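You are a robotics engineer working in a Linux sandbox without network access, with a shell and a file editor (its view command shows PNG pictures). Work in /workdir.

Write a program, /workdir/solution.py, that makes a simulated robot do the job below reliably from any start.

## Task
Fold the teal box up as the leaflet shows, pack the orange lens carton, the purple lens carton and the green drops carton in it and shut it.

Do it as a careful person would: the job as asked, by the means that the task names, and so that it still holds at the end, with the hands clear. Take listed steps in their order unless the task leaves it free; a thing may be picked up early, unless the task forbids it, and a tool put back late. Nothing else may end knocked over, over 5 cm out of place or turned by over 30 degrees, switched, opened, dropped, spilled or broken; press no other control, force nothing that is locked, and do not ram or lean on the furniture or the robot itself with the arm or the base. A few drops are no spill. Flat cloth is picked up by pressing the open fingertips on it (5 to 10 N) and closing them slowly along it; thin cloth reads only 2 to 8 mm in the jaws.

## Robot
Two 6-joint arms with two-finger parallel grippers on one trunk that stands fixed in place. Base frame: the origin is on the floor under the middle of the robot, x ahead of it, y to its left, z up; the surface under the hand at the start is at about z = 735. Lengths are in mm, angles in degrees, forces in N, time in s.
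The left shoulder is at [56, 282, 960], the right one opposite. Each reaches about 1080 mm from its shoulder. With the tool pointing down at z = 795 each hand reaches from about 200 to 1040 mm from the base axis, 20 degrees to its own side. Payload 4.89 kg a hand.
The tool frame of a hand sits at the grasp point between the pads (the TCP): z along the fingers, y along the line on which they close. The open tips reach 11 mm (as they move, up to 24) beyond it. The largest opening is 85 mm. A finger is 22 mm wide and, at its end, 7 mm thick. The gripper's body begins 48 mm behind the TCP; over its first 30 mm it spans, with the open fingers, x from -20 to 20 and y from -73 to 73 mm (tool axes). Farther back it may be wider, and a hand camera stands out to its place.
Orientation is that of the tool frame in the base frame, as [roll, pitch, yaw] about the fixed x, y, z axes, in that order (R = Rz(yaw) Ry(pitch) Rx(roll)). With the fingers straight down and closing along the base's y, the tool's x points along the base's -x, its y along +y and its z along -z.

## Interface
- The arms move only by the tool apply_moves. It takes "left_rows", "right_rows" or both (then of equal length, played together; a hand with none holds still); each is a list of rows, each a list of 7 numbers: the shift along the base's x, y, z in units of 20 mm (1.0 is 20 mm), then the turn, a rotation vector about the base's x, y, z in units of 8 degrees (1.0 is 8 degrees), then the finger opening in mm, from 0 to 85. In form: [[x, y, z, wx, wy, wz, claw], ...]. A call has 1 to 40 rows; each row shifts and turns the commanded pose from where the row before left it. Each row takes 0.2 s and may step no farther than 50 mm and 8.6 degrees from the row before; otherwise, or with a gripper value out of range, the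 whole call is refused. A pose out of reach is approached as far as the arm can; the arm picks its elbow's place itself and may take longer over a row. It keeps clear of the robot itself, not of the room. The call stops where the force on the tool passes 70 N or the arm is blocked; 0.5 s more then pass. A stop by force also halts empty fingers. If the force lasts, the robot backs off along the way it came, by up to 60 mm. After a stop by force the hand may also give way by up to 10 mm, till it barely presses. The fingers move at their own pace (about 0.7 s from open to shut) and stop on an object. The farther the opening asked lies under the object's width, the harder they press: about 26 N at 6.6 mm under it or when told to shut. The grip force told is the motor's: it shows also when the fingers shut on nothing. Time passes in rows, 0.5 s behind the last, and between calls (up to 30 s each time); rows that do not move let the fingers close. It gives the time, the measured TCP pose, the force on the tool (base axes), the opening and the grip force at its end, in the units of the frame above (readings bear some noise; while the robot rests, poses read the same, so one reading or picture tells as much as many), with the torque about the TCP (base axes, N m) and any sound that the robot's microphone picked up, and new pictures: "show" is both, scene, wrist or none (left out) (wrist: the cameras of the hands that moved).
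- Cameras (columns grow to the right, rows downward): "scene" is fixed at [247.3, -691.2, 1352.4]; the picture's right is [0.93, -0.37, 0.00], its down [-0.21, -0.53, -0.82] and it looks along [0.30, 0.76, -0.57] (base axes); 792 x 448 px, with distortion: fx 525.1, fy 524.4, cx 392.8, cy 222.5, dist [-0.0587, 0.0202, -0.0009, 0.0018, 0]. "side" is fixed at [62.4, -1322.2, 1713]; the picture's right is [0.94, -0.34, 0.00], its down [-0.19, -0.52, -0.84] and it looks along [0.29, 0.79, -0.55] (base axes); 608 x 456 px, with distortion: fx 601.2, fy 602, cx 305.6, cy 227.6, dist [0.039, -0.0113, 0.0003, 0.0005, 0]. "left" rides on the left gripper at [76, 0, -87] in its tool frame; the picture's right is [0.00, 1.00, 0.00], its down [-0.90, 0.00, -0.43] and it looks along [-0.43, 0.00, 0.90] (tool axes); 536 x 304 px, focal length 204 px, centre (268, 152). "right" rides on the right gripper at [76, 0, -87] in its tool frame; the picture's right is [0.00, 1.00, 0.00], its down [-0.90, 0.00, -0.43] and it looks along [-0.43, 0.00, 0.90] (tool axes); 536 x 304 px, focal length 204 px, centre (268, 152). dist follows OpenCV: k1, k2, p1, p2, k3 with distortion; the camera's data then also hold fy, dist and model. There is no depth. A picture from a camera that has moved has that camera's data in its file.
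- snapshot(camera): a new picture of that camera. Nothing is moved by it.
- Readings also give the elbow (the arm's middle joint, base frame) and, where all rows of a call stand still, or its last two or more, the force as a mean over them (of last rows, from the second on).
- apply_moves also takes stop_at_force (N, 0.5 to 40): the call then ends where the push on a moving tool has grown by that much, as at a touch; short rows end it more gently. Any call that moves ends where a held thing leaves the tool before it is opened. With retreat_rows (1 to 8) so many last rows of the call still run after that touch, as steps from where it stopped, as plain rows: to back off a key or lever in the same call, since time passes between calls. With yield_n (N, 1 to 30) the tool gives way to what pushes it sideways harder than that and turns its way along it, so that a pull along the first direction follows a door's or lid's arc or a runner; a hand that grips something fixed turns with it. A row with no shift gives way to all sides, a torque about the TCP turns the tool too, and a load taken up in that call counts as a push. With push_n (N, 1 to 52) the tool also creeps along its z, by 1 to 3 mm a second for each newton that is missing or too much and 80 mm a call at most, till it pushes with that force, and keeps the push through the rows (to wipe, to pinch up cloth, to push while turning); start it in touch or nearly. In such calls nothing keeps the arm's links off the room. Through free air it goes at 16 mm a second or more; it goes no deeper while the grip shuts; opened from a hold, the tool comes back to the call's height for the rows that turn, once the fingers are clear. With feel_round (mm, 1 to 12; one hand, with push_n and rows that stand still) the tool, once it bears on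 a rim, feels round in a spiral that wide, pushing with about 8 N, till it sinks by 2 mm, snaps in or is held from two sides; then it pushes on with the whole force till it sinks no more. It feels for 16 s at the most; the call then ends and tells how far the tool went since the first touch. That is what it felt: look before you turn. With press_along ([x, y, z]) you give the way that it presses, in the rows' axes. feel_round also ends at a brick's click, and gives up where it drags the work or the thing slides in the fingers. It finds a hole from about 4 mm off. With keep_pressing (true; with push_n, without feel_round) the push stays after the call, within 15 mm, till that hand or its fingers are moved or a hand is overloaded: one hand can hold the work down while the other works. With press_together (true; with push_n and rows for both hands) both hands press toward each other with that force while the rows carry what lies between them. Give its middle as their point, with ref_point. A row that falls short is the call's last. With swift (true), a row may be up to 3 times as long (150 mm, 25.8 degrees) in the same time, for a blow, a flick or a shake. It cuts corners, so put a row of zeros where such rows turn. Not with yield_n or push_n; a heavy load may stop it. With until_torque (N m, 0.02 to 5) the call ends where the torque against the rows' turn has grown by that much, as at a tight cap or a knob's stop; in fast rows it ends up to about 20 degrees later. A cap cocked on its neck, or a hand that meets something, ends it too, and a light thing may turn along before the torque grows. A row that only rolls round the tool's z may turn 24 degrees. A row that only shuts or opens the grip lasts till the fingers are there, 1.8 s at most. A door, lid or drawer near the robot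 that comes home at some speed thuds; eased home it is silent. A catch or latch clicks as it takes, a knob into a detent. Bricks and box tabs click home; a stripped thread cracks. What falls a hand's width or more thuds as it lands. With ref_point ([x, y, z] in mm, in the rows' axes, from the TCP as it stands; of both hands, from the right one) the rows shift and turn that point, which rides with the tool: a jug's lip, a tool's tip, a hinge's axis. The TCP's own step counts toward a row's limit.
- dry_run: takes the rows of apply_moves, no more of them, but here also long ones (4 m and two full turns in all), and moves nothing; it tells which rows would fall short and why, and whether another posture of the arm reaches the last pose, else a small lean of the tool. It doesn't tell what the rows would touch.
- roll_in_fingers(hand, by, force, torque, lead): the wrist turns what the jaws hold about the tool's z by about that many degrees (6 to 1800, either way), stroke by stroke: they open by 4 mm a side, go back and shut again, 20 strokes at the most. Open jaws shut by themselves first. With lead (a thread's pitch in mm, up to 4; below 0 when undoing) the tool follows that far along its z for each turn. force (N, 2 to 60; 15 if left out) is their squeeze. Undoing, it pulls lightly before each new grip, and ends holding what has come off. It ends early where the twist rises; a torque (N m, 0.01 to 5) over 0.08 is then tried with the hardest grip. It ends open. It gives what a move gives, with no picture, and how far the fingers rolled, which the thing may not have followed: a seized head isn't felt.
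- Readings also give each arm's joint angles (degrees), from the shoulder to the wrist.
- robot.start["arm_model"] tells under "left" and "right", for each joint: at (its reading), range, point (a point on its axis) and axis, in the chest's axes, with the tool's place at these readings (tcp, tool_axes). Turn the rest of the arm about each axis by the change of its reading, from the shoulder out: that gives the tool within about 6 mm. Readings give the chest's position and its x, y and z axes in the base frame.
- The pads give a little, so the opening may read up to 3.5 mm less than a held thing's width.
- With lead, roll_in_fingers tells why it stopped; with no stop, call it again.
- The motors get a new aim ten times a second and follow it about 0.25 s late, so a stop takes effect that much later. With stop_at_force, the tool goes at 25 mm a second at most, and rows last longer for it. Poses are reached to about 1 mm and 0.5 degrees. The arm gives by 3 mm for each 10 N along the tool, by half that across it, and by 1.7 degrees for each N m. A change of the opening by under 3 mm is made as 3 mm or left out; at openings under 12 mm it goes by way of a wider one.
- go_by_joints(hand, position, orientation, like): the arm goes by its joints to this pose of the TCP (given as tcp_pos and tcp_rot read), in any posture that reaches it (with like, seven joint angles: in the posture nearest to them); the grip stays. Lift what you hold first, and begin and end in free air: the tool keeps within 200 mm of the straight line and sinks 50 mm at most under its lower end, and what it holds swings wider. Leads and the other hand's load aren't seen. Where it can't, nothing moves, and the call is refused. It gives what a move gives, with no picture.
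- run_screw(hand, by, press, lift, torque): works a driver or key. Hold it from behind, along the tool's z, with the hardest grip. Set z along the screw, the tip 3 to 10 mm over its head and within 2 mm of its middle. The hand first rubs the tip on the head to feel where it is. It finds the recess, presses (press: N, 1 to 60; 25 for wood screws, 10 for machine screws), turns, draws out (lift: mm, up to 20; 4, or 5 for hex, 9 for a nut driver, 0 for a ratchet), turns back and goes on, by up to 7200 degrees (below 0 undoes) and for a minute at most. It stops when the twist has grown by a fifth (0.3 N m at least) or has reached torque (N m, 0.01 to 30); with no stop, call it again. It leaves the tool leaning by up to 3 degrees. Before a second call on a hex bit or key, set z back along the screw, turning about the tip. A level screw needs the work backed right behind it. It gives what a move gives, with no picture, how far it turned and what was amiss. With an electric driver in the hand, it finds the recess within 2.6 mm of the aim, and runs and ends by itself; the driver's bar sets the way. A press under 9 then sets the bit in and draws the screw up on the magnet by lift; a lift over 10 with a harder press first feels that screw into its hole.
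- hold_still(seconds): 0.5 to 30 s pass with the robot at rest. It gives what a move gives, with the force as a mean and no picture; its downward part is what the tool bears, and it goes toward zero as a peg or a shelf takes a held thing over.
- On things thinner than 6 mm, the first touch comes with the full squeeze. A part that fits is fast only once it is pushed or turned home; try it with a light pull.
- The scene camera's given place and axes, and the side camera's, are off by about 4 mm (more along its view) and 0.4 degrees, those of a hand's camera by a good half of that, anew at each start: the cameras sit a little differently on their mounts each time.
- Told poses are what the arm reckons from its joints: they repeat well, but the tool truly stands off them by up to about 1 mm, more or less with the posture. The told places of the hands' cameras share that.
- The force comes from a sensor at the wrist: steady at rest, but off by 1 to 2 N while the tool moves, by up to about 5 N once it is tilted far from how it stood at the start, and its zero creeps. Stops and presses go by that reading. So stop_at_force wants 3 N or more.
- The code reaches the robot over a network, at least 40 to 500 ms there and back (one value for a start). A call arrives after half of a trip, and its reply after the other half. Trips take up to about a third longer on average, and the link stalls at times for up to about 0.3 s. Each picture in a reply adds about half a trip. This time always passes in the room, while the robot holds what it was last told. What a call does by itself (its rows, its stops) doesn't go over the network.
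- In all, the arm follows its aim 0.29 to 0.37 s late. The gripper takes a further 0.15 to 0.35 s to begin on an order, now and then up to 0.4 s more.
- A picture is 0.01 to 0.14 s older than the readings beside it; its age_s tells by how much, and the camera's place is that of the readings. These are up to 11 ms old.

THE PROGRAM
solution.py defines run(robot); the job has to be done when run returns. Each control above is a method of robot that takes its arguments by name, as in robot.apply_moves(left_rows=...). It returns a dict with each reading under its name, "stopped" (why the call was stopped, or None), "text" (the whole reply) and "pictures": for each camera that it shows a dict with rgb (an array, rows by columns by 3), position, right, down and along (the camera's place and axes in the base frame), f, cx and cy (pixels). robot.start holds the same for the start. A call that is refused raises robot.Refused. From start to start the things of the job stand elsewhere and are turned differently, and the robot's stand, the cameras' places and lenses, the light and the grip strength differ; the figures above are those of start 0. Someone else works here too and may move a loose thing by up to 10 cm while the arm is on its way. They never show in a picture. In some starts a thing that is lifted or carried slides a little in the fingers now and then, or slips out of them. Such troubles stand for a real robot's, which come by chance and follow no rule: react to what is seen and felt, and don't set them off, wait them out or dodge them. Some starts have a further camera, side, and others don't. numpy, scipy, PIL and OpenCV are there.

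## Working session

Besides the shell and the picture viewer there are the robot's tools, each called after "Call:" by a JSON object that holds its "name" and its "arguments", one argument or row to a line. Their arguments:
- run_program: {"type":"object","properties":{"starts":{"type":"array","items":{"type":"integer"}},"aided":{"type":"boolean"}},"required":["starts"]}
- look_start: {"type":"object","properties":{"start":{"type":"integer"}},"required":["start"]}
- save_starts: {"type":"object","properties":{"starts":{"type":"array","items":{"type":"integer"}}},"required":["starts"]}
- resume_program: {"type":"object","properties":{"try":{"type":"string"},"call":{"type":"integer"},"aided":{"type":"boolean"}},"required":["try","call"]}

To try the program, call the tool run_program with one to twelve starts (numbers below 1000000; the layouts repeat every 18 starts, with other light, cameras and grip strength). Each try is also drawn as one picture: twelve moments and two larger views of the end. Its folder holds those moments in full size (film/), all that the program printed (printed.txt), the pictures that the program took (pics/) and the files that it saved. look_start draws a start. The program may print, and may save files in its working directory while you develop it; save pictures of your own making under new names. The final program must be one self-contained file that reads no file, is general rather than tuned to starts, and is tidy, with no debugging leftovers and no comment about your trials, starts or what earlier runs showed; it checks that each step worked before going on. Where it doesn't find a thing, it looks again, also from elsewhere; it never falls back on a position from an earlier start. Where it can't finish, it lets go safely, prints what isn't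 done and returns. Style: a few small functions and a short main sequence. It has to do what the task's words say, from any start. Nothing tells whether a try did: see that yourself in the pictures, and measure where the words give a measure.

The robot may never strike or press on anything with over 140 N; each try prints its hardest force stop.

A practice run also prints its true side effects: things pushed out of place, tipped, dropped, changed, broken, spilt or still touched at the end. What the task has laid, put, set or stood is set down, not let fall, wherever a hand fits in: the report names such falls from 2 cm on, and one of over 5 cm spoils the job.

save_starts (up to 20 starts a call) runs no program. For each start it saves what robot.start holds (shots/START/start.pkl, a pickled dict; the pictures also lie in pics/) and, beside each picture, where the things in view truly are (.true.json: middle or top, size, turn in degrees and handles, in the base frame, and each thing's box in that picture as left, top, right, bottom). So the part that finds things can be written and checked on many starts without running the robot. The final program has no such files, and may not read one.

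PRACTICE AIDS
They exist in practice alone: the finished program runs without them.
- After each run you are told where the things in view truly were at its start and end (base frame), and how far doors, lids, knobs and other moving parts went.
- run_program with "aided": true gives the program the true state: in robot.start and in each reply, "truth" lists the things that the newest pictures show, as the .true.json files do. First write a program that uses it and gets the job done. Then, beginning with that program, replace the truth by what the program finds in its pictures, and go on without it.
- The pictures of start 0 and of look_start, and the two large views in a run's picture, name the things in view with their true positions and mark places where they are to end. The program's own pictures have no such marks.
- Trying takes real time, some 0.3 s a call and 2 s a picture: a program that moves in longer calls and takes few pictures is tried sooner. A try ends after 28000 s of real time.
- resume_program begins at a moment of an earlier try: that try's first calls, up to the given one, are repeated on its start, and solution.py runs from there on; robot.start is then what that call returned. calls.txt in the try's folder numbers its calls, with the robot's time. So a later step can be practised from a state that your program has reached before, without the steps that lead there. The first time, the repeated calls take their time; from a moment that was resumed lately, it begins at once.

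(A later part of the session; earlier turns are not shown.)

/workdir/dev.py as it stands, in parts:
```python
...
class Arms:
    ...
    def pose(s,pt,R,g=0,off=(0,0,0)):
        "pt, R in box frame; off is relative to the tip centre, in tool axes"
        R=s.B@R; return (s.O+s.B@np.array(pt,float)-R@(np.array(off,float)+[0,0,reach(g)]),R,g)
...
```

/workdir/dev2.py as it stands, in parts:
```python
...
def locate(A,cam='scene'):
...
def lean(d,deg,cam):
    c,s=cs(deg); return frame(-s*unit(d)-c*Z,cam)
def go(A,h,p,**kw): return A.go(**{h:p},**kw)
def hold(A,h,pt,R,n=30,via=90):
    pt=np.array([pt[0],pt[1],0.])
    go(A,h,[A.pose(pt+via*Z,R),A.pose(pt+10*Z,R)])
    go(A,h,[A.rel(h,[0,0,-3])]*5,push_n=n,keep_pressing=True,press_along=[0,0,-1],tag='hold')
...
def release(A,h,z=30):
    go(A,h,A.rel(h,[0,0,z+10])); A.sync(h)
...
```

```bash
cd /workdir && ls && cat dev.py && cat dev2.py && cat dev3.py && cat solution.py && cat last.sh
```

```text
__pycache__
dev.py
dev2.py
dev3.py
last.sh
mont.py
pics
runs
shots
solution.py
start0
tl.py
v
import numpy as np, os, sys
from scipy.spatial.transform import Rotation as Rot
np.set_printoptions(suppress=True,precision=1,linewidth=200)
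H=('left','right')
LOG=open('log.txt','w')
def log(*a): print(*a,file=LOG,flush=True)
def unit(v): v=np.array(v,float); return v/np.linalg.norm(v)
def frame(z,x):
    z=unit(z);x=np.array(x,float);x=unit(x-z*(x@z))
    return np.c_[x,np.cross(z,x),z]
def rot(ax,deg): return Rot.from_rotvec(unit(ax)*np.radians(deg)).as_matrix()
def reach(g): return 24.0-57.15*(1-np.cos(np.arcsin((g/2-5.6)/57.15)))
def cs(a): a=np.radians(a); return np.cos(a),np.sin(a)
class Arms:
    def __init__(s, robot):
        s.robot=robot; s.r=robot.start; s.p={};s.R={};s.g={};s.n=0
        for h in H: s.sync(h); s.g[h]=float(np.clip(round(s.r[h+'_opening']),0,85))
        s.O=np.zeros(3);s.B=np.eye(3);s.T={}
    def meas(s,h): return np.array(s.r[h+'_tcp_pos'],float),Rot.from_euler('xyz',s.r[h+'_tcp_rot'],degrees=True).as_matrix()
    def sync(s,h): s.p[h],s.R[h]=s.meas(h)
    def setbox(s,c,yaw): s.O=np.array([c[0],c[1],735.]);s.B=rot([0,0,1],yaw)
    def pose(s,pt,R,g=0,off=(0,0,0)):
        "pt, R in box frame; off is relative to the tip centre, in tool axes"
        R=s.B@R; return (s.O+s.B@np.array(pt,float)-R@(np.array(off,float)+[0,0,reach(g)]),R,g)
    def tip(s,h):
        p,R=s.meas(h); return s.B.T@(p+R[:,2]*reach(s.r[h+'_opening'])-s.O)
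    def F(s,h): return s.B.T@np.array(s.r[h+'_wrist_force'])
    def rows(s,h,poses,step,turn):
        p,R=s.p[h],s.R[h];out=[];s.ends=[]
        for q,Q,g in poses:
            d=q-p;w=Rot.from_matrix(Q@R.T).as_rotvec(degrees=True)
            n=int(max(1,np.ceil(np.linalg.norm(d)/step-1e-6),np.ceil(np.linalg.norm(w)/turn-1e-6)))
            out+=[[float(x) for x in list(d/n/20)+list(w/n/8)+[g]]]*n; p,R=q,Q; s.ends.append(len(out))
        return out
    def go(s,left=None,right=None,step=40,turn=8,tag='',**kw):
        P={h:(v if isinstance(v,list) else [v]) for h,v in zip(H,(left,right)) if v is not None}
        rows={h:s.rows(h,v,step,turn) for h,v in P.items()}
        n=max(len(v) for v in rows.values())
        for h in rows: rows[h]+=[[0]*6+[rows[h][-1][6]]]*(n-len(rows[h]))
        for i in range(0,n,40):
            s.r=s.robot.apply_moves(**{h+'_rows':v[i:i+40] for h,v in rows.items()},**kw); s.n+=1
            if s.r['stopped']: break
        for h in P:
            s.p[h],s.R[h],s.g[h]=P[h][-1]
            if s.r['stopped']: s.sync(h)
        extra=[l for l in s.r['text'].split('\n') if not l.startswith(('left_','right_','chest','t:','left joints','right joints','stops so far')) and 'picture' not in l]
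        log(s.n,tag,' | '.join(f"{h[0]} {s.tip(h)} F{s.F(h)} g{s.r[h+'_opening']:.1f} e{np.linalg.norm(s.meas(h)[0]-s.p[h]):.1f}" for h in H),('STOP '+s.r['stopped'][:170]) if s.r['stopped'] else '',*[e for e in extra if e!=s.r['stopped']])
        if s.r['stopped'] and 'held thing left' in s.r['stopped'] and len(P)==1:
            import re
            h=list(P)[0]; k=i+int(re.search(r'row (\d+)',s.r['stopped']).group(1))
            rest=[q for q,e in zip(P[h],s.ends) if e>k] or P[h][-1:]
            return s.go(**{h:rest},step=step,turn=turn,tag=tag+' again',**kw)
        return s.r
    def rel(s,h,d,g=None): return (s.p[h]+s.B@np.array(d,float),s.R[h],s.g[h] if g is None else g)
    def look(s,cam='scene',tag=''):
        r=s.robot.snapshot(camera=cam); s.n+=1; s.last=r
        T={t['name'].replace('teal box ',''):t for t in r.get('truth',[])}; s.T.update(T)
        ab=lambda n:''.join(w[0] for w in n.split()).upper() if n!='lid' else 'LID'
        b=T.get('teal box')
        log(s.n,'LOOK',tag,(b['centre'],b['yaw'],b['tilt']) if b else None,' '.join(f"{ab(n)}={t['now']:.0f}" for n,t in sorted(T.items()) if 'now' in t))
        return T
    def ang(s,*names):
        T={t['name'].replace('teal box ',''):t for t in s.r.get('truth',[])}
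        ab=lambda n:''.join(w[0] for w in n.split()).upper() if n!='lid' else 'LID'
        b=T.get('teal box')
        log('    ',(b['centre'],b['yaw'],b['tilt']) if b else None,' '.join(f"{ab(n)}={t['now']:.0f}" for n,t in sorted(T.items()) if 'now' in t and abs(t['now'])>.7))
from dev import *
Z=np.array([0,0,1.]);U=np.array([1.,0,0]);V=np.array([0,1.,0])
PIV={'right side':(76.5,0),'left side':(-76.5,0),'back wall':(0,81),'front wall':(0,-82)}
def locate(A,cam='scene'):
    T=A.look(cam); b=T['teal box']
    P=[(0,0)];Q=[b['centre'][:2]]
    for n,p in PIV.items():
        if n in T: P.append(p);Q.append(T[n]['pivot'][:2])
    P=np.array(P,float);Q=np.array(Q,float);pm,qm=P.mean(0),Q.mean(0)
    a=np.arctan2(np.cross(np.c_[P-pm,P[:,0]*0],np.c_[Q-qm,P[:,0]*0])[:,2].sum(),((P-pm)*(Q-qm)).sum()) if len(P)>2 else np.radians(b['yaw'])
    c=qm-rot(Z,np.degrees(a))[:2,:2]@pm
    A.setbox(c,np.degrees(a)); log('box',c,round(np.degrees(a),2))
def lean(d,deg,cam):
    c,s=cs(deg); return frame(-s*unit(d)-c*Z,cam)
def go(A,h,p,**kw): return A.go(**{h:p},**kw)
def hold(A,h,pt,R,n=30,via=90):
    pt=np.array([pt[0],pt[1],0.])
    go(A,h,[A.pose(pt+via*Z,R),A.pose(pt+10*Z,R)])
    go(A,h,[A.rel(h,[0,0,-3])]*5,push_n=n,keep_pressing=True,press_along=[0,0,-1],tag='hold')
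def up(A,h,z=100):
    go(A,h,A.rel(h,[0,0,max(z-A.tip(h)[2],15)]))
def release(A,h,z=30):
    go(A,h,A.rel(h,[0,0,z+10])); A.sync(h)
def wait(A,t):
    while t>0: A.r=A.robot.hold_still(seconds=min(t,30));A.n+=1;t-=30
def lift(A,h,hinge,out,L,R,N=15,top=55,show='none',da=1.5,breaks=()):
    "friction lift with narrow side; returns contact->pose function"
    out=np.array(out,float);hinge=np.array([hinge[0],hinge[1],0.])
    off=(-11*np.sign(R[:,0]@out),0,0)
    P=lambda r,z:A.pose(hinge+r*out+z*Z,R,0,off)
    go(A,h,[P(L+8,max(80,A.tip(h)[2])),P(L+8,5)])
    go(A,h,P(L+8,-5),stop_at_force=3,step=1)
    z=A.tip(h)[2]; f0=A.F(h)@out
    r=L-3
    go(A,h,P(r,z),step=4)
    for i in range(3):
        f=A.F(h)@out-f0
        if f>N-1.5: break
        r-=min(3,(N-f)/2.8); go(A,h,P(r,z),step=4)
    an=list(np.arange(da,21,da));an+=list(np.arange(an[-1]+4,top+1,4))
    lo=0
    for hi in list(breaks)+[top+1]:
        go(A,h,[P(r*cs(a)[0],z+r*cs(a)[1]) for a in an if lo<a<=hi],tag=f'lift N{N} da{da} to {hi}',show=show);lo=hi
        if show!='none':A.ang()
    return P
def arc(P,a0,a1,r,da=10,t=1.3):
    n=max(1,int(np.ceil(abs(a1-a0)/da)))
    return [P(r*cs(a)[0]+t*cs(a)[1],1.3+r*cs(a)[1]-t*cs(a)[0]) for a in np.linspace(a0,a1,n+1)]
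def padlift(A,h,hinge,out,L,cam,N=15,top=55,g=60,al=5,da=2,breaks=(),show='none'):
    "friction lift with the inner pad face of the outer finger"
    out=np.array(out,float);hinge=np.array([hinge[0],hinge[1],0.])
    R=lean(out,al,cam); sg=np.sign(R[:,1]@out)
    P=lambda r,z,g=g:A.pose(hinge+r*out+z*Z,R,g,(0,sg*g/2,0))
    go(A,h,[P(L+8,max(80,A.tip(h)[2])),P(L+8,5)])
    go(A,h,P(L+8,-5),stop_at_force=3,step=1,tag='touch')
    p,Q=A.meas(h); z=(p+Q@[0,sg*g/2,reach(g)])[2]-735; f0=A.F(h)@out
    r=L-3
    go(A,h,P(r,z),step=4,tag='z %.1f'%z)
    for i in range(3):
        f=A.F(h)@out-f0
        if f>N-1.5: break
        r-=min(3,(N-f)/2.5); go(A,h,P(r,z),step=4)
    an=list(np.arange(da,21,da));an+=list(np.arange(an[-1]+4,top+1,4))
    lo=0
    for hi in list(breaks)+[top+1]:
        go(A,h,[P(r*cs(a)[0],z+r*cs(a)[1]) for a in an if lo<a<=hi],tag=f'lift N{N} r{r:.1f} to {hi}',show=show);lo=hi
        if show!='none':A.ang()
    return P
from dev2 import *
def tipz(A,h,off):
    p,Q=A.meas(h); return (p+Q@(np.array(off,float)+[0,0,reach(A.g[h])]))[2]-735
def edge_lift(A,h,hinge,out,L,cam,N=9,top=56,g=50,al=5,da=3.5,shrink=0):
    "friction lift with the inner pad face of the outer finger; returns pose maker"
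    out=np.array(out,float);hinge=np.array([hinge[0],hinge[1],0.])
    R=lean(out,al,cam); sg=np.sign(R[:,1]@out)
    def P(r,z,g=g,Q=R,x=0,d=0*U): return A.pose(hinge+d+r*out+z*Z,Q,g,(x,sg*g/2,0))
    for k in range(3):
        go(A,h,[P(L+8,max(90,A.tip(h)[2])),P(L+8,5)])
        go(A,h,P(L+8,-5),stop_at_force=3,step=1)
        z=tipz(A,h,(0,sg*g/2,0)); f0=A.F(h)
        r=L-3
        go(A,h,P(r,z-.3),step=4)
        for i in range(4):
            f=(A.F(h)-f0)@out
            if f>N-2: break
            r-=min(3,(N-f)/2.3); go(A,h,P(r,z-.3),step=4)
        d=da*50/L
        an=list(np.arange(d,min(top,21),d));an+=list(np.linspace(an[-1],top,int((top-an[-1])/1.7/d)+2)[1:])
        rr=lambda a:r-shrink*min(1,a/15)+(0 if L>60 else 3*np.clip((a-35)/30,0,1))
        go(A,h,[P(rr(a)*cs(a)[0],z+rr(a)*cs(a)[1]) for a in an],tag=f'lift z{z:.1f} r{r:.1f} f{f:.1f}')
        if np.linalg.norm((A.F(h)-f0))>2.5: break
        log('RETRY')
    return P,R
def side(A,s,t=0,top=133):
    hold(A,'left',(-30*s,0),lean(V,40,-U),40)
    P,R=edge_lift(A,'right',(76.5*s,-15),s*U,52.5,-V,top=84,N=10,shrink=1.5)
    Q=rot(U,20)@lean(s*U,0,-V)
    c=lambda r,z:P(r,z,50,R,11,-11*V)
    q=lambda r,z:P(r,z,14,Q,-11,11*V)
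    go(A,'right',[c(-1,44),c(-6,41)],step=4,tag='past')
    go(A,'right',[q(-6,41)]*4+arc(q,105,top,40,da=5),step=8,tag='over')
    wait(A,t);A.look()
    go(A,'right',arc(q,top,110,42)+[q(15,50),q(15,110)],step=20)
    go(A,'right',A.pose([0,-130,130],lean(V,0,-V),50))
    release(A,'left',80)
    A.look()
def ear(A,h,s,e,phi=150,t=5,sig=84):
    "s: side sign, e: -1 front, +1 back"
    R=lean(V,0,e*V); g=70; sg=np.sign(R[:,1]@(s*U))
    hu=76.5+33/np.tan(np.radians(sig)); z=30
    def P(a,r=36,z=z,clear=0):
        c,sn=cs(a); d=np.array([-s*sn,e*c,0]); n=np.array([s*c,e*sn,0])
        sup=11*abs(sn)+(9.5*c if c>0 else 0)+1.3+clear
        return A.pose(np.array([s*hu,e*79.3,z])+r*d+sup*n,R,g,(0,-sg*g/2,0))
    go(A,h,[P(0,clear=14,z=100),P(0,clear=14)],tag='ear')
    go(A,h,[P(a) for a in range(0,131,10)],step=10,tag='swing',show='scene');A.ang()
    w=2.6+46*np.tan(np.radians(180-phi))
    Q=lambda g,z=z:A.pose([s*(hu+1.3-w/2),e*(79.3-35),z],R,g)
    go(A,h,[Q(g)],step=8)
    go(A,h,[Q(w)]*5,tag=f'pinch {w:.1f}',show='scene');A.ang()
    wait(A,t)
    go(A,h,[Q(w+12)]*3+[Q(w+12,100)],show='scene');A.ang()
def ear(A,h,s,e,phi=148,t=5,r=44,z=24):
    "s: side sign, e: -1 front, +1 back"
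    def P(a,g,z=z,du=0):
        c,sn=cs(a); d=np.array([-s*sn,e*c,0])
        return A.pose(np.array([s*(76.5+du),e*79.3,z])+r*d,frame(-Z,s*d),g)
    go(A,h,[P(0,36,110,4),P(0,36,z,4)],tag='ear')
    go(A,h,[P(0,0,z,2)]*2+[P(0,0)]*3,tag='grip')
    go(A,h,[P(a,0) for a in np.linspace(0,phi,22)],tag='swing')
    wait(A,t)
    go(A,h,[P(a,0) for a in np.linspace(phi,90,9)])
    go(A,h,[P(90,20)]*3+[P(90,20,110)])
def front(A,h,dbg='scene'):
    P,R=edge_lift(A,h,(0,-82),-V,110.3,-U,N=9,top=70,shrink=2.5)
    def T(pv,pz,lam,g):
        R=lean(-V,lam,-U); return A.pose([0,pv,pz],R,g,(0,np.sign(R[:,1]@V)*g/2,0))
    go(A,h,[P(70,95),P(110,80),P(130,80)],step=20)
    go(A,h,[T(-215,80,20,49),T(-215,22,20,49)])
    go(A,h,[T(-82-110*cs(a)[0]-10,max(22,110*cs(a)[1]-17),20,49) for a in range(20,91,7)],step=12,tag='raise',show=dbg);A.ang()
    def roll(psi):
        c,s=cs(psi); return T(-82+6.5*psi/90+38*s-10*c,54.8+38*c+2*s,20,49)
    for lo,hi in((10,50),(60,90)):
        go(A,h,[roll(p) for p in range(lo,hi+1,10)],step=5,tag='roll',show=dbg);A.ang()
    def down(phi):
        c,s=cs(phi); pv=-75.5+38*c+1.3*s; lam=max(0,20*(1-phi/60))
        return T(pv,54.8-38*s+1.3*c,lam,(pv+83.8)/cs(lam)[0])
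    for lo,hi in((5,30),(35,60),(65,85)):
        go(A,h,[down(p) for p in range(lo,hi+1,5)],step=3,tag='down',show=dbg);A.ang()
    go(A,h,[A.pose([0,-78.7,15],lean(V,0,-U),0)]*6,tag='pinch',show=dbg);A.ang()
def overfold(A,h,hinge,out,L,away,top,t=6,r=None):
    "lift a flat flap and press it over; the hand leans toward `away` for the second half"
    out=np.array(out,float); cam=V if abs(out[0])>.5 else -U
    if abs(out[0])>.5: cam=away
    P,R=edge_lift(A,h,hinge,out,L,cam,top=84,N=10,shrink=1.5)
    r=r or L-11
    if abs(out[0])>.5: Q=rot(np.cross(Z,away),20)@lean(out,0,cam); x,d=-11,-11*away
    else: Q=lean(out,15,cam); x,d=0,0*U
    c=lambda r,z:P(r,z,50,R)
    q=lambda r,z:P(r,z,14,Q,x,d)
    go(A,h,[c(-1,r+3),c(-6,r+.5)],step=4,tag='past')
    go(A,h,[q(-6,r+.5)]*4+arc(q,105,top,r,da=5),step=8,tag='over')
    wait(A,t);A.look()
    go(A,h,arc(q,top,110,r+2)+[q(12,r+10),q(12,110)],step=20)
import sys; sys.path.insert(0,'/workdir')
from dev3 import *
def run(robot):
    A=Arms(robot); A.setbox([473,71],1.1)
    R=lean(-V,30,-U)
    go(A,'right',[A.pose([0,-78.7,110],R,0)]*2+[A.pose([0,-78.7,64],R,0)])
    go(A,'right',[A.rel('right',[0,0,-2])]*8,push_n=25,keep_pressing=True,press_along=[0,0,-1],tag='hold')
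    ear(A,'left',1,1,152,5)
    ear(A,'left',-1,1,152,5)
    go(A,'left',A.pose([0,340,130],lean(V,0,V),50))
    release(A,'right',70)
    locate(A)
    RF=lean(-V,40,-U)
    for s,top in ((1,165),(-1,170)):
        hold(A,'right',(-30*s,215),RF,40,via=120)
        overfold(A,'left',(72.3*s,230),s*U,44.2,V,top)
        go(A,'left',A.pose([0,360,130],lean(V,0,V),50))
        release(A,'right',70)
    hold(A,'right',(0,180),RF,40)
    overfold(A,'left',(0,288),V,44,V,180)
    release(A,'right',120)
    A.look();A.look('side')
d=$(ls -d runs/*/ | sort | tail -1); echo $d $(tail -1 $d/calls.txt); cat $d/log.txt | tail -${1:-100} | cut -c1-290; ls $d/pics/*.png | xargs -n1 basename | tr '\n' ' '
```

View /workdir/start0/pics/000_scene.png

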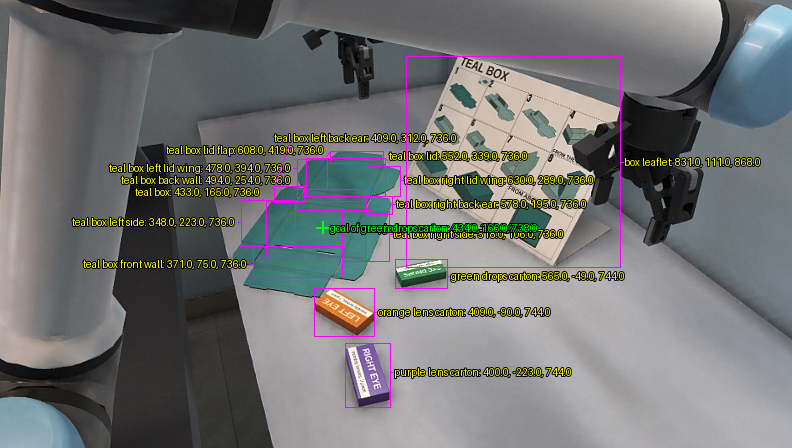

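```bash
cd /workdir && ./last.sh 12; echo; ls runs; ls runs/029_start2 runs/029_start2/film; cat runs/026_start2/solution.py runs/027_start2/solution.py runs/028_start2/solution.py runs/015_start2/solution.py
```

```text
002_start2
003_start2
004_start2
005_start2
006_start2
007_start2
008_start2
009_start2
010_start2
011_start2
012_start2
013_start2
014_start2
015_start2
016_start2
017_start2
018_start2
019_start2
020_start2
021_start2
022_start2
023_start2
024_start2
025_start2
026_start2
027_start2
028_start2
029_start2
runs/029_start2:
calls.txt
film
film.png
log.txt
pics
printed.txt
solution.py

runs/029_start2/film:
00_221s.png
01_234s.png
02_259s.png
03_273s.png
04_288s.png
05_311s.png
06_333s.png
07_354s.png
08_367s.png
09_387s.png
10_405s.png
11_406s.png
import sys; sys.path.insert(0,'/workdir')
from dev3 import *
def run(robot):
    A=Arms(robot); A.setbox([469,70],0.7)
    A.go(right=A.pose([100,-200,150],lean(V,0,-V)))
    side(A,1,8,144)
    side(A,-1,8,147)
    locate(A)
    hold(A,'left',(0,110),lean(V,40,-U),20)
    ear(A,'right',1,-1,146,5)
    ear(A,'right',-1,-1,150,5)
    release(A,'left',40)
    hold(A,'left',(0,50),lean(V,45,-U),35,via=40)
    front(A,'right')
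    A.look('right')
    A.go(right=[A.rel('right',[0,0,0],30)]*3+[A.rel('right',[0,0,80],30)])
    A.look()
    A.look('side')
import sys; sys.path.insert(0,'/workdir')
from dev3 import *
def run(robot):
    A=Arms(robot); A.setbox([473,71],1.2)
    R=lean(V,0,-U); h='right'
    T=lambda g,z:A.pose([0,-83.3+g/2,z],R,g)
    go(A,h,[T(28,z) for z in (20,15,10,5)],step=3,show='scene');A.ang()
    go(A,h,[T(28,7)],step=3,show='scene');A.ang()
    for g in (22,17,13):
        go(A,h,[T(g,7.5)]*3,show='scene');A.ang()
    go(A,h,[A.pose([0,-78.7,8],R,0)]*6,tag='pinch',show='both');A.ang()
    log(A.r['text'])
    A.go(right=[A.rel('right',[0,0,0],24)]*3+[A.rel('right',[0,0,80],24)])
    A.look()
    A.look('side')
import sys; sys.path.insert(0,'/workdir')
from dev3 import *
def run(robot):
    A=Arms(robot); A.setbox([473,71],1.2)
    h='right'
    R=lean(V,0,V)
    release(A,'left',100)
    A.go(left=A.pose([0,260,150],lean(V,20,-U)))
    R=frame(-Z-0.1*V,V)
    go(A,h,[A.pose([0,-80,110],R,85)])
    go(A,h,[A.pose([40,-70,62],R,85)],show='both')
    go(A,h,[A.pose([0,-78.7,75],R,0)]*3+[A.pose([0,-78.7,62],R,0)])
    for n in (5,12,25):
        go(A,h,[A.rel(h,[0,0,0])]*12,push_n=n,press_along=[0,0,-1],show='scene');A.ang()
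    release(A,h,30)
    go(A,h,[A.pose([40,-70,72],R,85)]*3,show='both');A.ang()
import sys; sys.path.insert(0,'/workdir')
from dev2 import *
def run(robot):
    A=Arms(robot); A.setbox([0,0],0)
    T={t['name']:t for t in robot.start['truth']}
    # move the cartons aside
    for n,to in (('green drops carton',(470,-430)),('purple lens carton',(380,-430))):
        t=T[n]; c=np.array(t['centre'][:2]+[0.]); d=rot(Z,t['yaw'])@U
        if d[1]>0: d=-d
        R=frame(-Z,d); R2=frame(-Z,-V); w=t['size'][1]
        A.go(right=[A.pose(c+90*Z,R,70),A.pose(c+6*Z,R,70)])
        A.go(right=[A.pose(c+3*Z,R,w-4)]*5,tag='grip')
        e=np.array(list(to)+[0.])
        A.go(right=[A.pose(c+60*Z,R,w-4),A.pose(e+60*Z,R2,w-4),A.pose(e+15*Z,R2,w-4),A.pose(e+3.5*Z,R2,w-4)])
        A.go(right=[A.rel('right',[0,0,0],65)]*4+[A.rel('right',[0,0,100],65)])
    locate(A)
    RB=lean(V,25,V); RF=lean(-V,25,-V)
    RB=lean(V,25,-U); RF=lean(-V,25,-U)
    a,b=np.array([0,-40,0.]),np.array([0,200,0.])
    A.go(left=[A.pose(b+100*Z,RB),A.pose(b+15*Z,RB)],right=[A.pose(a+100*Z,RF),A.pose(a+15*Z,RF)])
    A.go(left=[A.rel('left',[0,0,-3])]*5,right=[A.rel('right',[0,0,-3])]*5,push_n=6,press_along=[0,0,-1],tag='press')
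    A.sync('left');A.sync('right')
    zl,zr=A.tip('left')[2],A.tip('right')[2]
    A.setbox([470,40],0)
    A.go(left=A.pose(b+zl*Z,RB),right=A.pose(a+zr*Z,RF),push_n=6,press_along=[0,0,-1],step=10,tag='drag')
    A.go(left=A.rel('left',[0,0,100]),right=A.rel('right',[0,0,100]))
    locate(A)bash: ./last.sh: Permission denied
```

View /workdir/runs/029_start2/film/11_406s.png

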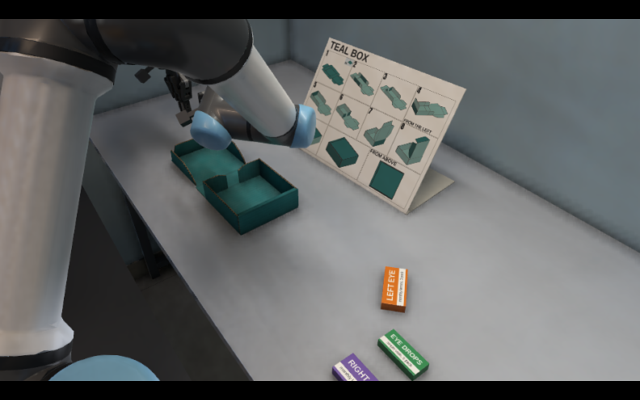

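```bash
cd /workdir && chmod +x last.sh && bash last.sh 12; cat shots/2/pics/000_scene.true.json | head -c 5000
```

```text
runs/029_start2/ 175 405.4 s snapshot
55 hold l [ -0.5 359.7 129.7] F[-0.2  0.7  0. ] g50.3 e0.6 | r [  0.9 180.3   4.8] F[-8.9 -2.8 40.9] g0.0 e2.6 
56  l [ -0.9 314.7   7.4] F[0.4 0.5 0. ] g50.3 e0.9 | r [  1.  180.4   4.8] F[-8.9 -1.8 41.5] g0.0 e2.7 
57  l [ -0.7 315.1   2.5] F[1.6 0.3 2.2] g50.8 e0.0 | r [  1.  180.5   4.8] F[-8.1 -1.5 40.6] g0.0 e2.7 STOP stopped in row 7 (left hand): the force on the tool changed by as much as was asked; the commanded pose now lies on the row's line, as far along as the tool got
58  l [ -0.1 306.5   2.2] F[-2.6 10.6  0.2] g52.0 e2.3 | r [  1.1 180.4   4.8] F[-7.7 -2.4 40.8] g0.0 e2.7 
59 lift z0.2 r41.0 f10.2 l [  0.2 267.6  45.9] F[-0.7  2.9  3.7] g51.2 e1.1 | r [  1.2 180.4   4.8] F[-7.1 -1.5 40.5] g0.0 e2.7 
60 past l [  0.3 257.2  36.4] F[-0.5  3.2  2.2] g51.2 e0.6 | r [  1.2 180.4   4.8] F[-7.9 -2.3 40.7] g0.0 e2.7 
61 over l [  1.  249.    8.7] F[-0.8  3.5 10.7] g14.5 e4.5 | r [  1.3 180.5   4.8] F[-6.9 -1.7 40.6] g0.0 e2.8 
63 LOOK  ([477.0, 74.0, 737.0], 2.0, 0) BW=-0 FW=90 IW=88 LBE=89 LFE=90 LLW=87 LS=89 LID=0 LF=172 RS=90 WT=91
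64  l [ -0.1 292.5 113. ] F[ 0.7  0.6 -1.7] g13.9 e1.4 | r [  1.7 180.6   4.7] F[-5.1 -2.1 40. ] g0.0 e3.1 
65  l [  1.3 292.7 112.4] F[0.  0.8 0.3] g13.9 e1.5 | r [  0.5 179.9 115.7] F[-1.2  2.7  1. ] g0.0 e21.4 
66 LOOK  ([477.0, 74.0, 737.0], 2.0, 0) BW=-0 IW=88 LBE=89 LLW=87 LS=89 LID=0 LF=100 RBE=88 RLW=92 RS=90 WT=91
67 LOOK  ([477.0, 74.0, 737.0], 2.0, 0) BW=-0 IW=88 LBE=89 LLW=87 LS=89 LID=0 LF=100 RBE=88 RLW=92 RS=90 WT=91
143_right.png 143_scene.png 163_scene.png 182_scene.png 198_scene.png 213_scene.png 216_scene.png 217_side.png {"time_s": 0.0, "things": [{"name": "teal box", "centre": [452.0, 145.0, 736.0], "size": [153.0, 163.0, 3.0], "yaw": 1.0, "tilt": 0, "foot_top_z": [735.0, 738.0], "box": [228, 181, 337, 252]}, {"name": "orange lens carton", "centre": [559.0, -322.0, 744.0], "size": [92.0, 44.0, 19.0], "yaw": 42.0, "tilt": 0, "foot_top_z": [735.0, 754.0], "box": [471, 306, 505, 364]}, {"name": "teal box inside", "top": [452.0, 146.0, 738.0], "size": [126.0, 126.0], "yaw": 1.0}, {"name": "purple lens carton", "centre": [389.0, -286.0, 744.0], "size": [92.0, 44.0, 19.0], "yaw": -69.0, "tilt": 0, "foot_top_z": [735.0, 754.0], "box": [349, 345, 420, 403]}, {"name": "green drops carton", "centre": [567.0, -116.0, 744.0], "size": [84.0, 36.0, 18.0], "yaw": -111.0, "tilt": 0, "foot_top_z": [735.0, 753.0], "box": [393, 239, 427, 281]}, {"name": "teal box right side", "centre": [556.0, 146.0, 736.0], "moves": "turns", "axis": [0.01, -1.0, 0.0], "pivot": [529.0, 145.0, 736.0], "now": -0.0, "shut_open": [90.0, 0.0], "box": [296, 174, 359, 219]}, {"name": "teal box right back ear", "centre": [554.0, 253.0, 736.0], "handles": [[550.0, 276.0, 736.0]], "moves": "turns", "axis": [1.0, 0.01, 0.0], "pivot": [555.0, 224.0, 736.0], "now": 0.0, "shut_open": [90.0, 0.0], "box":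 [284, 163, 317, 181]}, {"name": "teal box back wall", "centre": [451.0, 253.0, 736.0], "moves": "turns", "axis": [1.0, 0.01, 0.0], "pivot": [452.0, 226.0, 736.0], "now": -0.0, "shut_open": [90.0, 0.0], "box": [218, 171, 295, 207]}, {"name": "teal box right front ear", "centre": [557.0, 38.0, 736.0], "handles": [[553.0, 15.0, 736.0]], "moves": "turns", "axis": [-1.0, -0.01, 0.0], "pivot": [557.0, 67.0, 736.0], "now": -0.0, "shut_open": [90.0, 0.0], "box": [338, 209, 372, 234]}, {"name": "teal box right lid wing", "centre": [543.0, 360.0, 736.0], "handles": [[559.0, 373.0, 736.0]], "moves": "turns", "axis": [0.01, -1.0, 0.0], "pivot": [522.0, 357.0, 736.0], "now": 0.0, "shut_open": [90.0, 0.0], "box": [252, 141, 287, 170]}, {"name": "box leaflet", "centre": [813.0, 43.0, 868.0], "size": [420.0, 193.0, 265.0], "yaw": -85.0, "tilt": 0, "foot_top_z": [735.0, 1000.0], "box": [358, 32, 567, 243]}, {"name": "teal box front wall", "centre": [454.0, 36.0, 736.0], "moves": "turns", "axis": [-1.0, -0.01, 0.0], "pivot": [453.0, 63.0, 736.0], "now": -0.0, "shut_open": [90.0, 0.0], "box": [266, 219, 353, 268]}, {"name": "teal box lid", "centre": [450.0, 356.0, 736.0], "moves": "turns", "axis": [1.0, 0.01, 0.0], "pivot": [451.0, 279.0, 736.0], "now": 0.0, "shut_open": [90.0, 0.0], "box": [191, 142, 281, 194]}, {"name": "teal box wall top", "centre": [454.0, 6.0, 736.0], "moves": "turns", "axis": [-1.0, -0.01, 0.0], "pivot": [454.0, 10.0, 736.0], "now": -0.0, "shut_open": [90.0, 0.0], "box": [281, 233, 353, 269]}, {"name": "teal box left side", "centre": [349.0, 144.0, 736.0], "moves": "turns", "axis": [-0.01, 1.0, 0.0], "pivot": [376.0, 144.0, 736.0], "now": -0.0, "shut_open": [90.0, 0.0], "box": [204, 208, 265, 263]}, {"name": "teal box left back ear", "centre": [348.0, 251.0, 736.0],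 "handles": [[359.0, 274.0, 736.0]], "moves": "turns", "axis": [1.0, 0.01, 0.0], "pivot": [348.0, 222.0, 736.0], "now": 0.0, "shut_open": [90.0, 0.0], "box": [197, 195, 228, 217]}]}
```

```bash
cd /workdir && cat > solution.py <<'EOF'
import sys; sys.path.insert(0,'/workdir')
from dev3 import *
def run(robot):
    A=Arms(robot); locate(A)
    hold(A,'right',(-10,-20),lean(-V,20,-V),25,via=110)
    s=1
    def W(b,g,back=0):
        Q=rot(U,b); R=Q@lean(V,45,-V)
        return A.pose(np.array([72.3*s,81,1.3])+Q@np.array([0,140,20.])-R[:,2]*back,R,g)
    go(A,'left',[W(0,36,110),W(0,36)])
    go(A,'left',[W(0,0)]*5,tag='grip')
    for lo,hi in((3,21),(24,48),(52,80)):
        go(A,'left',[W(b,0) for b in np.linspace(lo,hi,7)],tag='raise',show='scene');A.ang()
    go(A,'left',[W(b,0) for b in np.linspace(80,45,7)],tag='back',show='scene');A.ang()
    go(A,'left',[W(45,30)]*3+[W(45,30,90)],show='scene');A.ang()
    release(A,'right',80)
    R=lean(-V,35,-U)
    go(A,'right',[A.pose([0,-78.7,110],R,0),A.pose([0,-78.7,64],R,0)])
    go(A,'right',[A.rel('right',[0,0,-2])]*8,push_n=25,keep_pressing=True,press_along=[0,0,-1],tag='hold')
    def C(b,c,lam,r=130,clear=0):
        psi=b+c; d=np.array([0,*cs(psi)]); n=np.array([0,cs(psi)[1],-cs(psi)[0]])
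        R=lean(V,lam,-U)
        return A.pose(np.array([0,81,1.3])+53.5*np.array([0,*cs(b)])+r*d+(1.3+clear+4*abs(R[:,1]@n))*n,R,0)
    go(A,'left',[A.pose([0,300,260],lean(V,30,-U),0),A.pose([0,300,110],lean(V,60,-U),0),C(30,0,60)])
    go(A,'left',[C(b,0,60) for b in range(30,91,6)],step=20,tag='up',show='scene');A.ang()
    for lo,hi in((4,24),(28,52)):
        go(A,'left',[C(90,c,60-c*40/90) for c in range(lo,hi+1,4)],step=20,tag='over',show='scene');A.ang()
EOF
```

```text
(no output)
```

Call:
{"name": "resume_program", "arguments": {
  "try": "029_start2",
  "call": 175,
  "aided": true
}}

```text
start 2: the program ran to its end; ended at 445 s after 17 calls; force stops 0; side effects: parcel front is still touched; parcel roll is still touched; picture: runs/030_start2/film.png
truly, at the start (base frame, mm): teal box middle [452.0, 145.0, 736.0], turned 1.0 degrees; orange lens carton middle [559.0, -322.0, 744.0], turned 42.0 degrees; teal box inside top [452.0, 146.0, 738.0], turned 1.0 degrees; purple lens carton middle [389.0, -286.0, 744.0], turned -69.0 degrees; green drops carton middle [567.0, -116.0, 744.0], turned -111.0 degrees; teal box right side middle [556.0, 146.0, 736.0], turned to -0.0 degrees (shut 90.0, open 0.0); teal box right back ear middle [554.0, 253.0, 736.0], turned to 0.0 degrees (shut 90.0, open 0.0); teal box back wall middle [451.0, 253.0, 736.0], turned to -0.0 degrees (shut 90.0, open 0.0); teal box right front ear middle [557.0, 38.0, 736.0], turned to -0.0 degrees (shut 90.0, open 0.0); teal box right lid wing middle [543.0, 360.0, 736.0], turned to 0.0 degrees (shut 90.0, open 0.0); box leaflet middle [813.0, 43.0, 868.0], turned -85.0 degrees; teal box front wall middle [454.0, 36.0, 736.0], turned to -0.0 degrees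 (shut 90.0, open 0.0); teal box lid middle [450.0, 356.0, 736.0], turned to 0.0 degrees (shut 90.0, open 0.0); teal box wall top middle [454.0, 6.0, 736.0], turned to -0.0 degrees (shut 90.0, open 0.0); teal box left side middle [349.0, 144.0, 736.0], turned to -0.0 degrees (shut 90.0, open 0.0); teal box left back ear middle [348.0, 251.0, 736.0], turned to 0.0 degrees (shut 90.0, open 0.0)
truly, at the end (base frame, mm): teal box middle [479.0, 74.0, 736.0], turned 2.0 degrees; orange lens carton middle [559.0, -322.0, 744.0], turned 42.0 degrees; teal box inside top [479.0, 76.0, 738.0], turned 2.0 degrees; purple lens carton middle [381.0, -430.0, 744.0], turned -90.0 degrees; green drops carton middle [471.0, -431.0, 744.0], turned -90.0 degrees; teal box wall top middle [481.0, -4.0, 789.0], turned to 91.1 degrees (shut 90.0, open 0.0); teal box front wall middle [481.0, -7.0, 763.0], turned to 90.5 degrees (shut 90.0, open 0.0); teal box inner wall middle [481.0, 0.0, 763.0], turned to 88.1 degrees (shut 90.0, open 0.0); teal box left front ear middle [434.0, -6.0, 763.0], turned to 90.3 degrees (shut 90.0, open 0.0); teal box left side middle [402.0, 71.0, 763.0], turned to 89.4 degrees (shut 90.0, open 0.0); teal box right side middle [555.0, 76.0, 763.0], turned to 89.8 degrees (shut 90.0, open 0.0); teal box left back ear middle [429.0, 151.0, 763.0], turned to 88.9 degrees (shut 90.0, open 0.0); teal box right back ear middle [523.0, 154.0, 763.0], turned to 88.5 degrees (shut 90.0, open 0.0); teal box back wall middle [475.0, 179.0, 749.0], turned to 27.5 degrees (shut 90.0, open 0.0); teal box left lid wing middle [399.0, 262.0, 815.0], turned to 86.7 degrees (shut 90.0, open 0.0); teal box right lid wing middle [544.0, 267.0, 815.0], turned to 90.5 degrees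 (shut 90.0, open 0.0)
truly, parts that move: teal box right side turns from 90 (shut) to 0 (open) degrees: -0 at the start, -0 to 90.1 on the way, 89.8 at the end; teal box right back ear turns from 90 (shut) to 0 (open) degrees: 0 at the start, -0.7 to 151.5 on the way, 88.5 at the end; teal box back wall turns from 90 (shut) to 0 (open) degrees: -0 at the start, -1 to 80.9 on the way, 27.5 at the end; teal box right front ear turns from 90 (shut) to 0 (open) degrees: -0 at the start, -0 to -0 on the way, -0 at the end; teal box right lid wing turns from 90 (shut) to 0 (open) degrees: 0 at the start, 0 to 172 on the way, 90.5 at the end; teal box front wall turns from 90 (shut) to 0 (open) degrees: -0 at the start, -0 to 90.5 on the way, 90.5 at the end; teal box lid turns from 90 (shut) to 0 (open) degrees: 0 at the start, -1.6 to 1.5 on the way, -0.5 at the end; teal box wall top turns from 90 (shut) to 0 (open) degrees: -0 at the start, -0 to 91.3 on the way, 91.1 at the end
```

```bash
cd /workdir; bash last.sh
```

```text
runs/030_start2/ 192 445.4 s apply_moves
1 LOOK  ([477.0, 74.0, 737.0], 2.0, 0) BW=-0 IW=88 LBE=89 LLW=87 LS=89 LID=0 LF=100 RBE=88 RLW=92 RS=90 WT=91
box [476.6  74.3] 1.61
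2  l [ -2.6 291.9 112.2] F[-0.5  0.2 -0.3] g13.9 e0.2 | r [ -9.9 -19.4  10.3] F[-1.   1.7  1.8] g0.0 e0.7 
3 hold l [ -3.  291.8 112.4] F[-0.1  0.5  0.2] g13.9 e0.5 | r [ -9.5 -19.9   5.8] F[-5.8 -0.7 25.1] g0.0 e1.3 
4  l [ 71.3 221.9  21.7] F[ 0.8  0.4 -0.5] g36.0 e1.5 | r [ -9.4 -19.8   5.8] F[-6.2  0.2 25.6] g0.0 e1.3 
5 grip l [ 71.7 221.9  21.5] F[ 1.5 -0.1 -1.2] g2.7 e1.3 | r [ -9.3 -19.8   5.8] F[-5.3 -1.  25. ] g0.0 e1.4 
6 raise l [ 71.4 205.7  69.6] F[-0.5  0.7 -3.8] g2.7 e1.6 | r [ -9.2 -19.6   5.8] F[-4.9  0.6 24.6] g0.0 e1.5 
     ([477.0, 75.0, 736.0], 2.0, 0) FW=90 IW=88 LBE=89 LFE=90 LS=89 LID=2 LF=100 RBE=88 RLW=90 RS=90 WT=91
7 raise l [ 71.3 161.2 118.2] F[-0.   3.1 -1.4] g2.7 e1.7 | r [ -9.  -19.4   5.8] F[-4.4  0.7 24.4] g0.0 e1.6 
     ([477.0, 75.0, 736.0], 2.0, 0) FW=90 IW=88 LBE=89 LFE=90 LS=89 LID=2 LF=100 RBE=88 RLW=91 RS=90 WT=91
8 raise l [ 71.4  86.8 142. ] F[-2.3  1.9 -2.2] g3.2 e1.5 | r [ -8.9 -19.2   6. ] F[-4.3  2.  24. ] g0.0 e1.6 
     ([477.0, 75.0, 736.0], 2.0, 0) BW=81 FW=90 IW=88 LBE=89 LFE=90 LS=89 LID=-1 LF=100 RLW=90 RS=90 WT=91
9 back l [ 72.1 166.7 114.9] F[0.9 2.1 1. ] g2.7 e1.1 | r [ -8.6 -19.4   6. ] F[-3.9  0.  24.2] g0.0 e1.7 
     ([478.0, 75.0, 736.0], 2.0, 0) FW=90 IW=88 LBE=89 LFE=90 LS=89 LF=100 RBE=89 RLW=90 RS=90 WT=91
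10  l [ 71.1 167.2 204.2] F[-0.6  0.8  0. ] g29.9 e1.9 | r [ -8.6 -19.4   6. ] F[-3.6  0.5 24.1] g0.0 e1.7 
     ([478.0, 75.0, 736.0], 2.0, 0) BW=26 FW=90 IW=88 LBE=89 LFE=90 LS=89 LF=100 RBE=89 RLW=90 RS=90 WT=91
11  l [ 72.  166.3 204.3] F[-0.4  0.5 -0.5] g29.9 e0.6 | r [ -9.7 -20.3  86. ] F[-0.7  1.5  0.4] g0.0 e11.0 
12  l [ 71.9 166.4 204.5] F[-0.8  0.5 -0.2] g29.9 e0.7 | r [  0.4 -77.9  64.2] F[-0.9  2.3  1.6] g0.0 e0.9 
13 hold l [ 71.6 166.4 204.7] F[ 0.   0.2 -0.8] g29.9 e1.0 | r [  0.7 -77.9  55.9] F[-6.2  0.9 24. ] g0.0 e6.3 
14  l [ -1.4 243.1  88.2] F[ 0.7 -0.6 -0.8] g0.0 e1.5 | r [  1.5 -79.5  55.8] F[-4.2 -4.8 24. ] g0.0 e6.6 
15 up l [ -1.8  84.8 184.4] F[ 1.7 -1.  -0.4] g0.0 e1.8 | r [  1.6 -79.3  55.7] F[-4.2 -3.4 23.4] g0.0 e6.7 
     ([479.0, 74.0, 736.0], 2.0, 0) FW=90 IW=88 LBE=89 LFE=90 LLW=87 LS=89 LF=103 RLW=90 RS=90 WT=91
16 over l [ -1.   31.2 174.9] F[ 0.4 -0.4 -0.7] g0.0 e1.2 | r [  1.6 -79.2  55.7] F[-4.1 -3.2 24.2] g0.0 e6.7 
     ([479.0, 74.0, 736.0], 2.0, 0) BW=28 FW=90 IW=88 LBE=89 LFE=90 LLW=87 LS=89 RBE=88 RLW=90 RS=90 WT=91
17 over l [ -1.9 -20.4 136.1] F[ 1.1  0.8 -0.2] g0.0 e1.9 | r [  1.6 -79.1  55.7] F[-3.5 -2.6 23.5] g0.0 e6.6 
     ([479.0, 74.0, 736.0], 2.0, 0) BW=28 FW=90 IW=88 LBE=89 LFE=90 LLW=87 LS=89 RBE=88 RLW=90 RS=90 WT=91
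221_side.png 222_scene.png 227_scene.png 228_scene.png 229_scene.png 230_scene.png 231_scene.png 236_scene.png 237_scene.png 238_scene.png 
```

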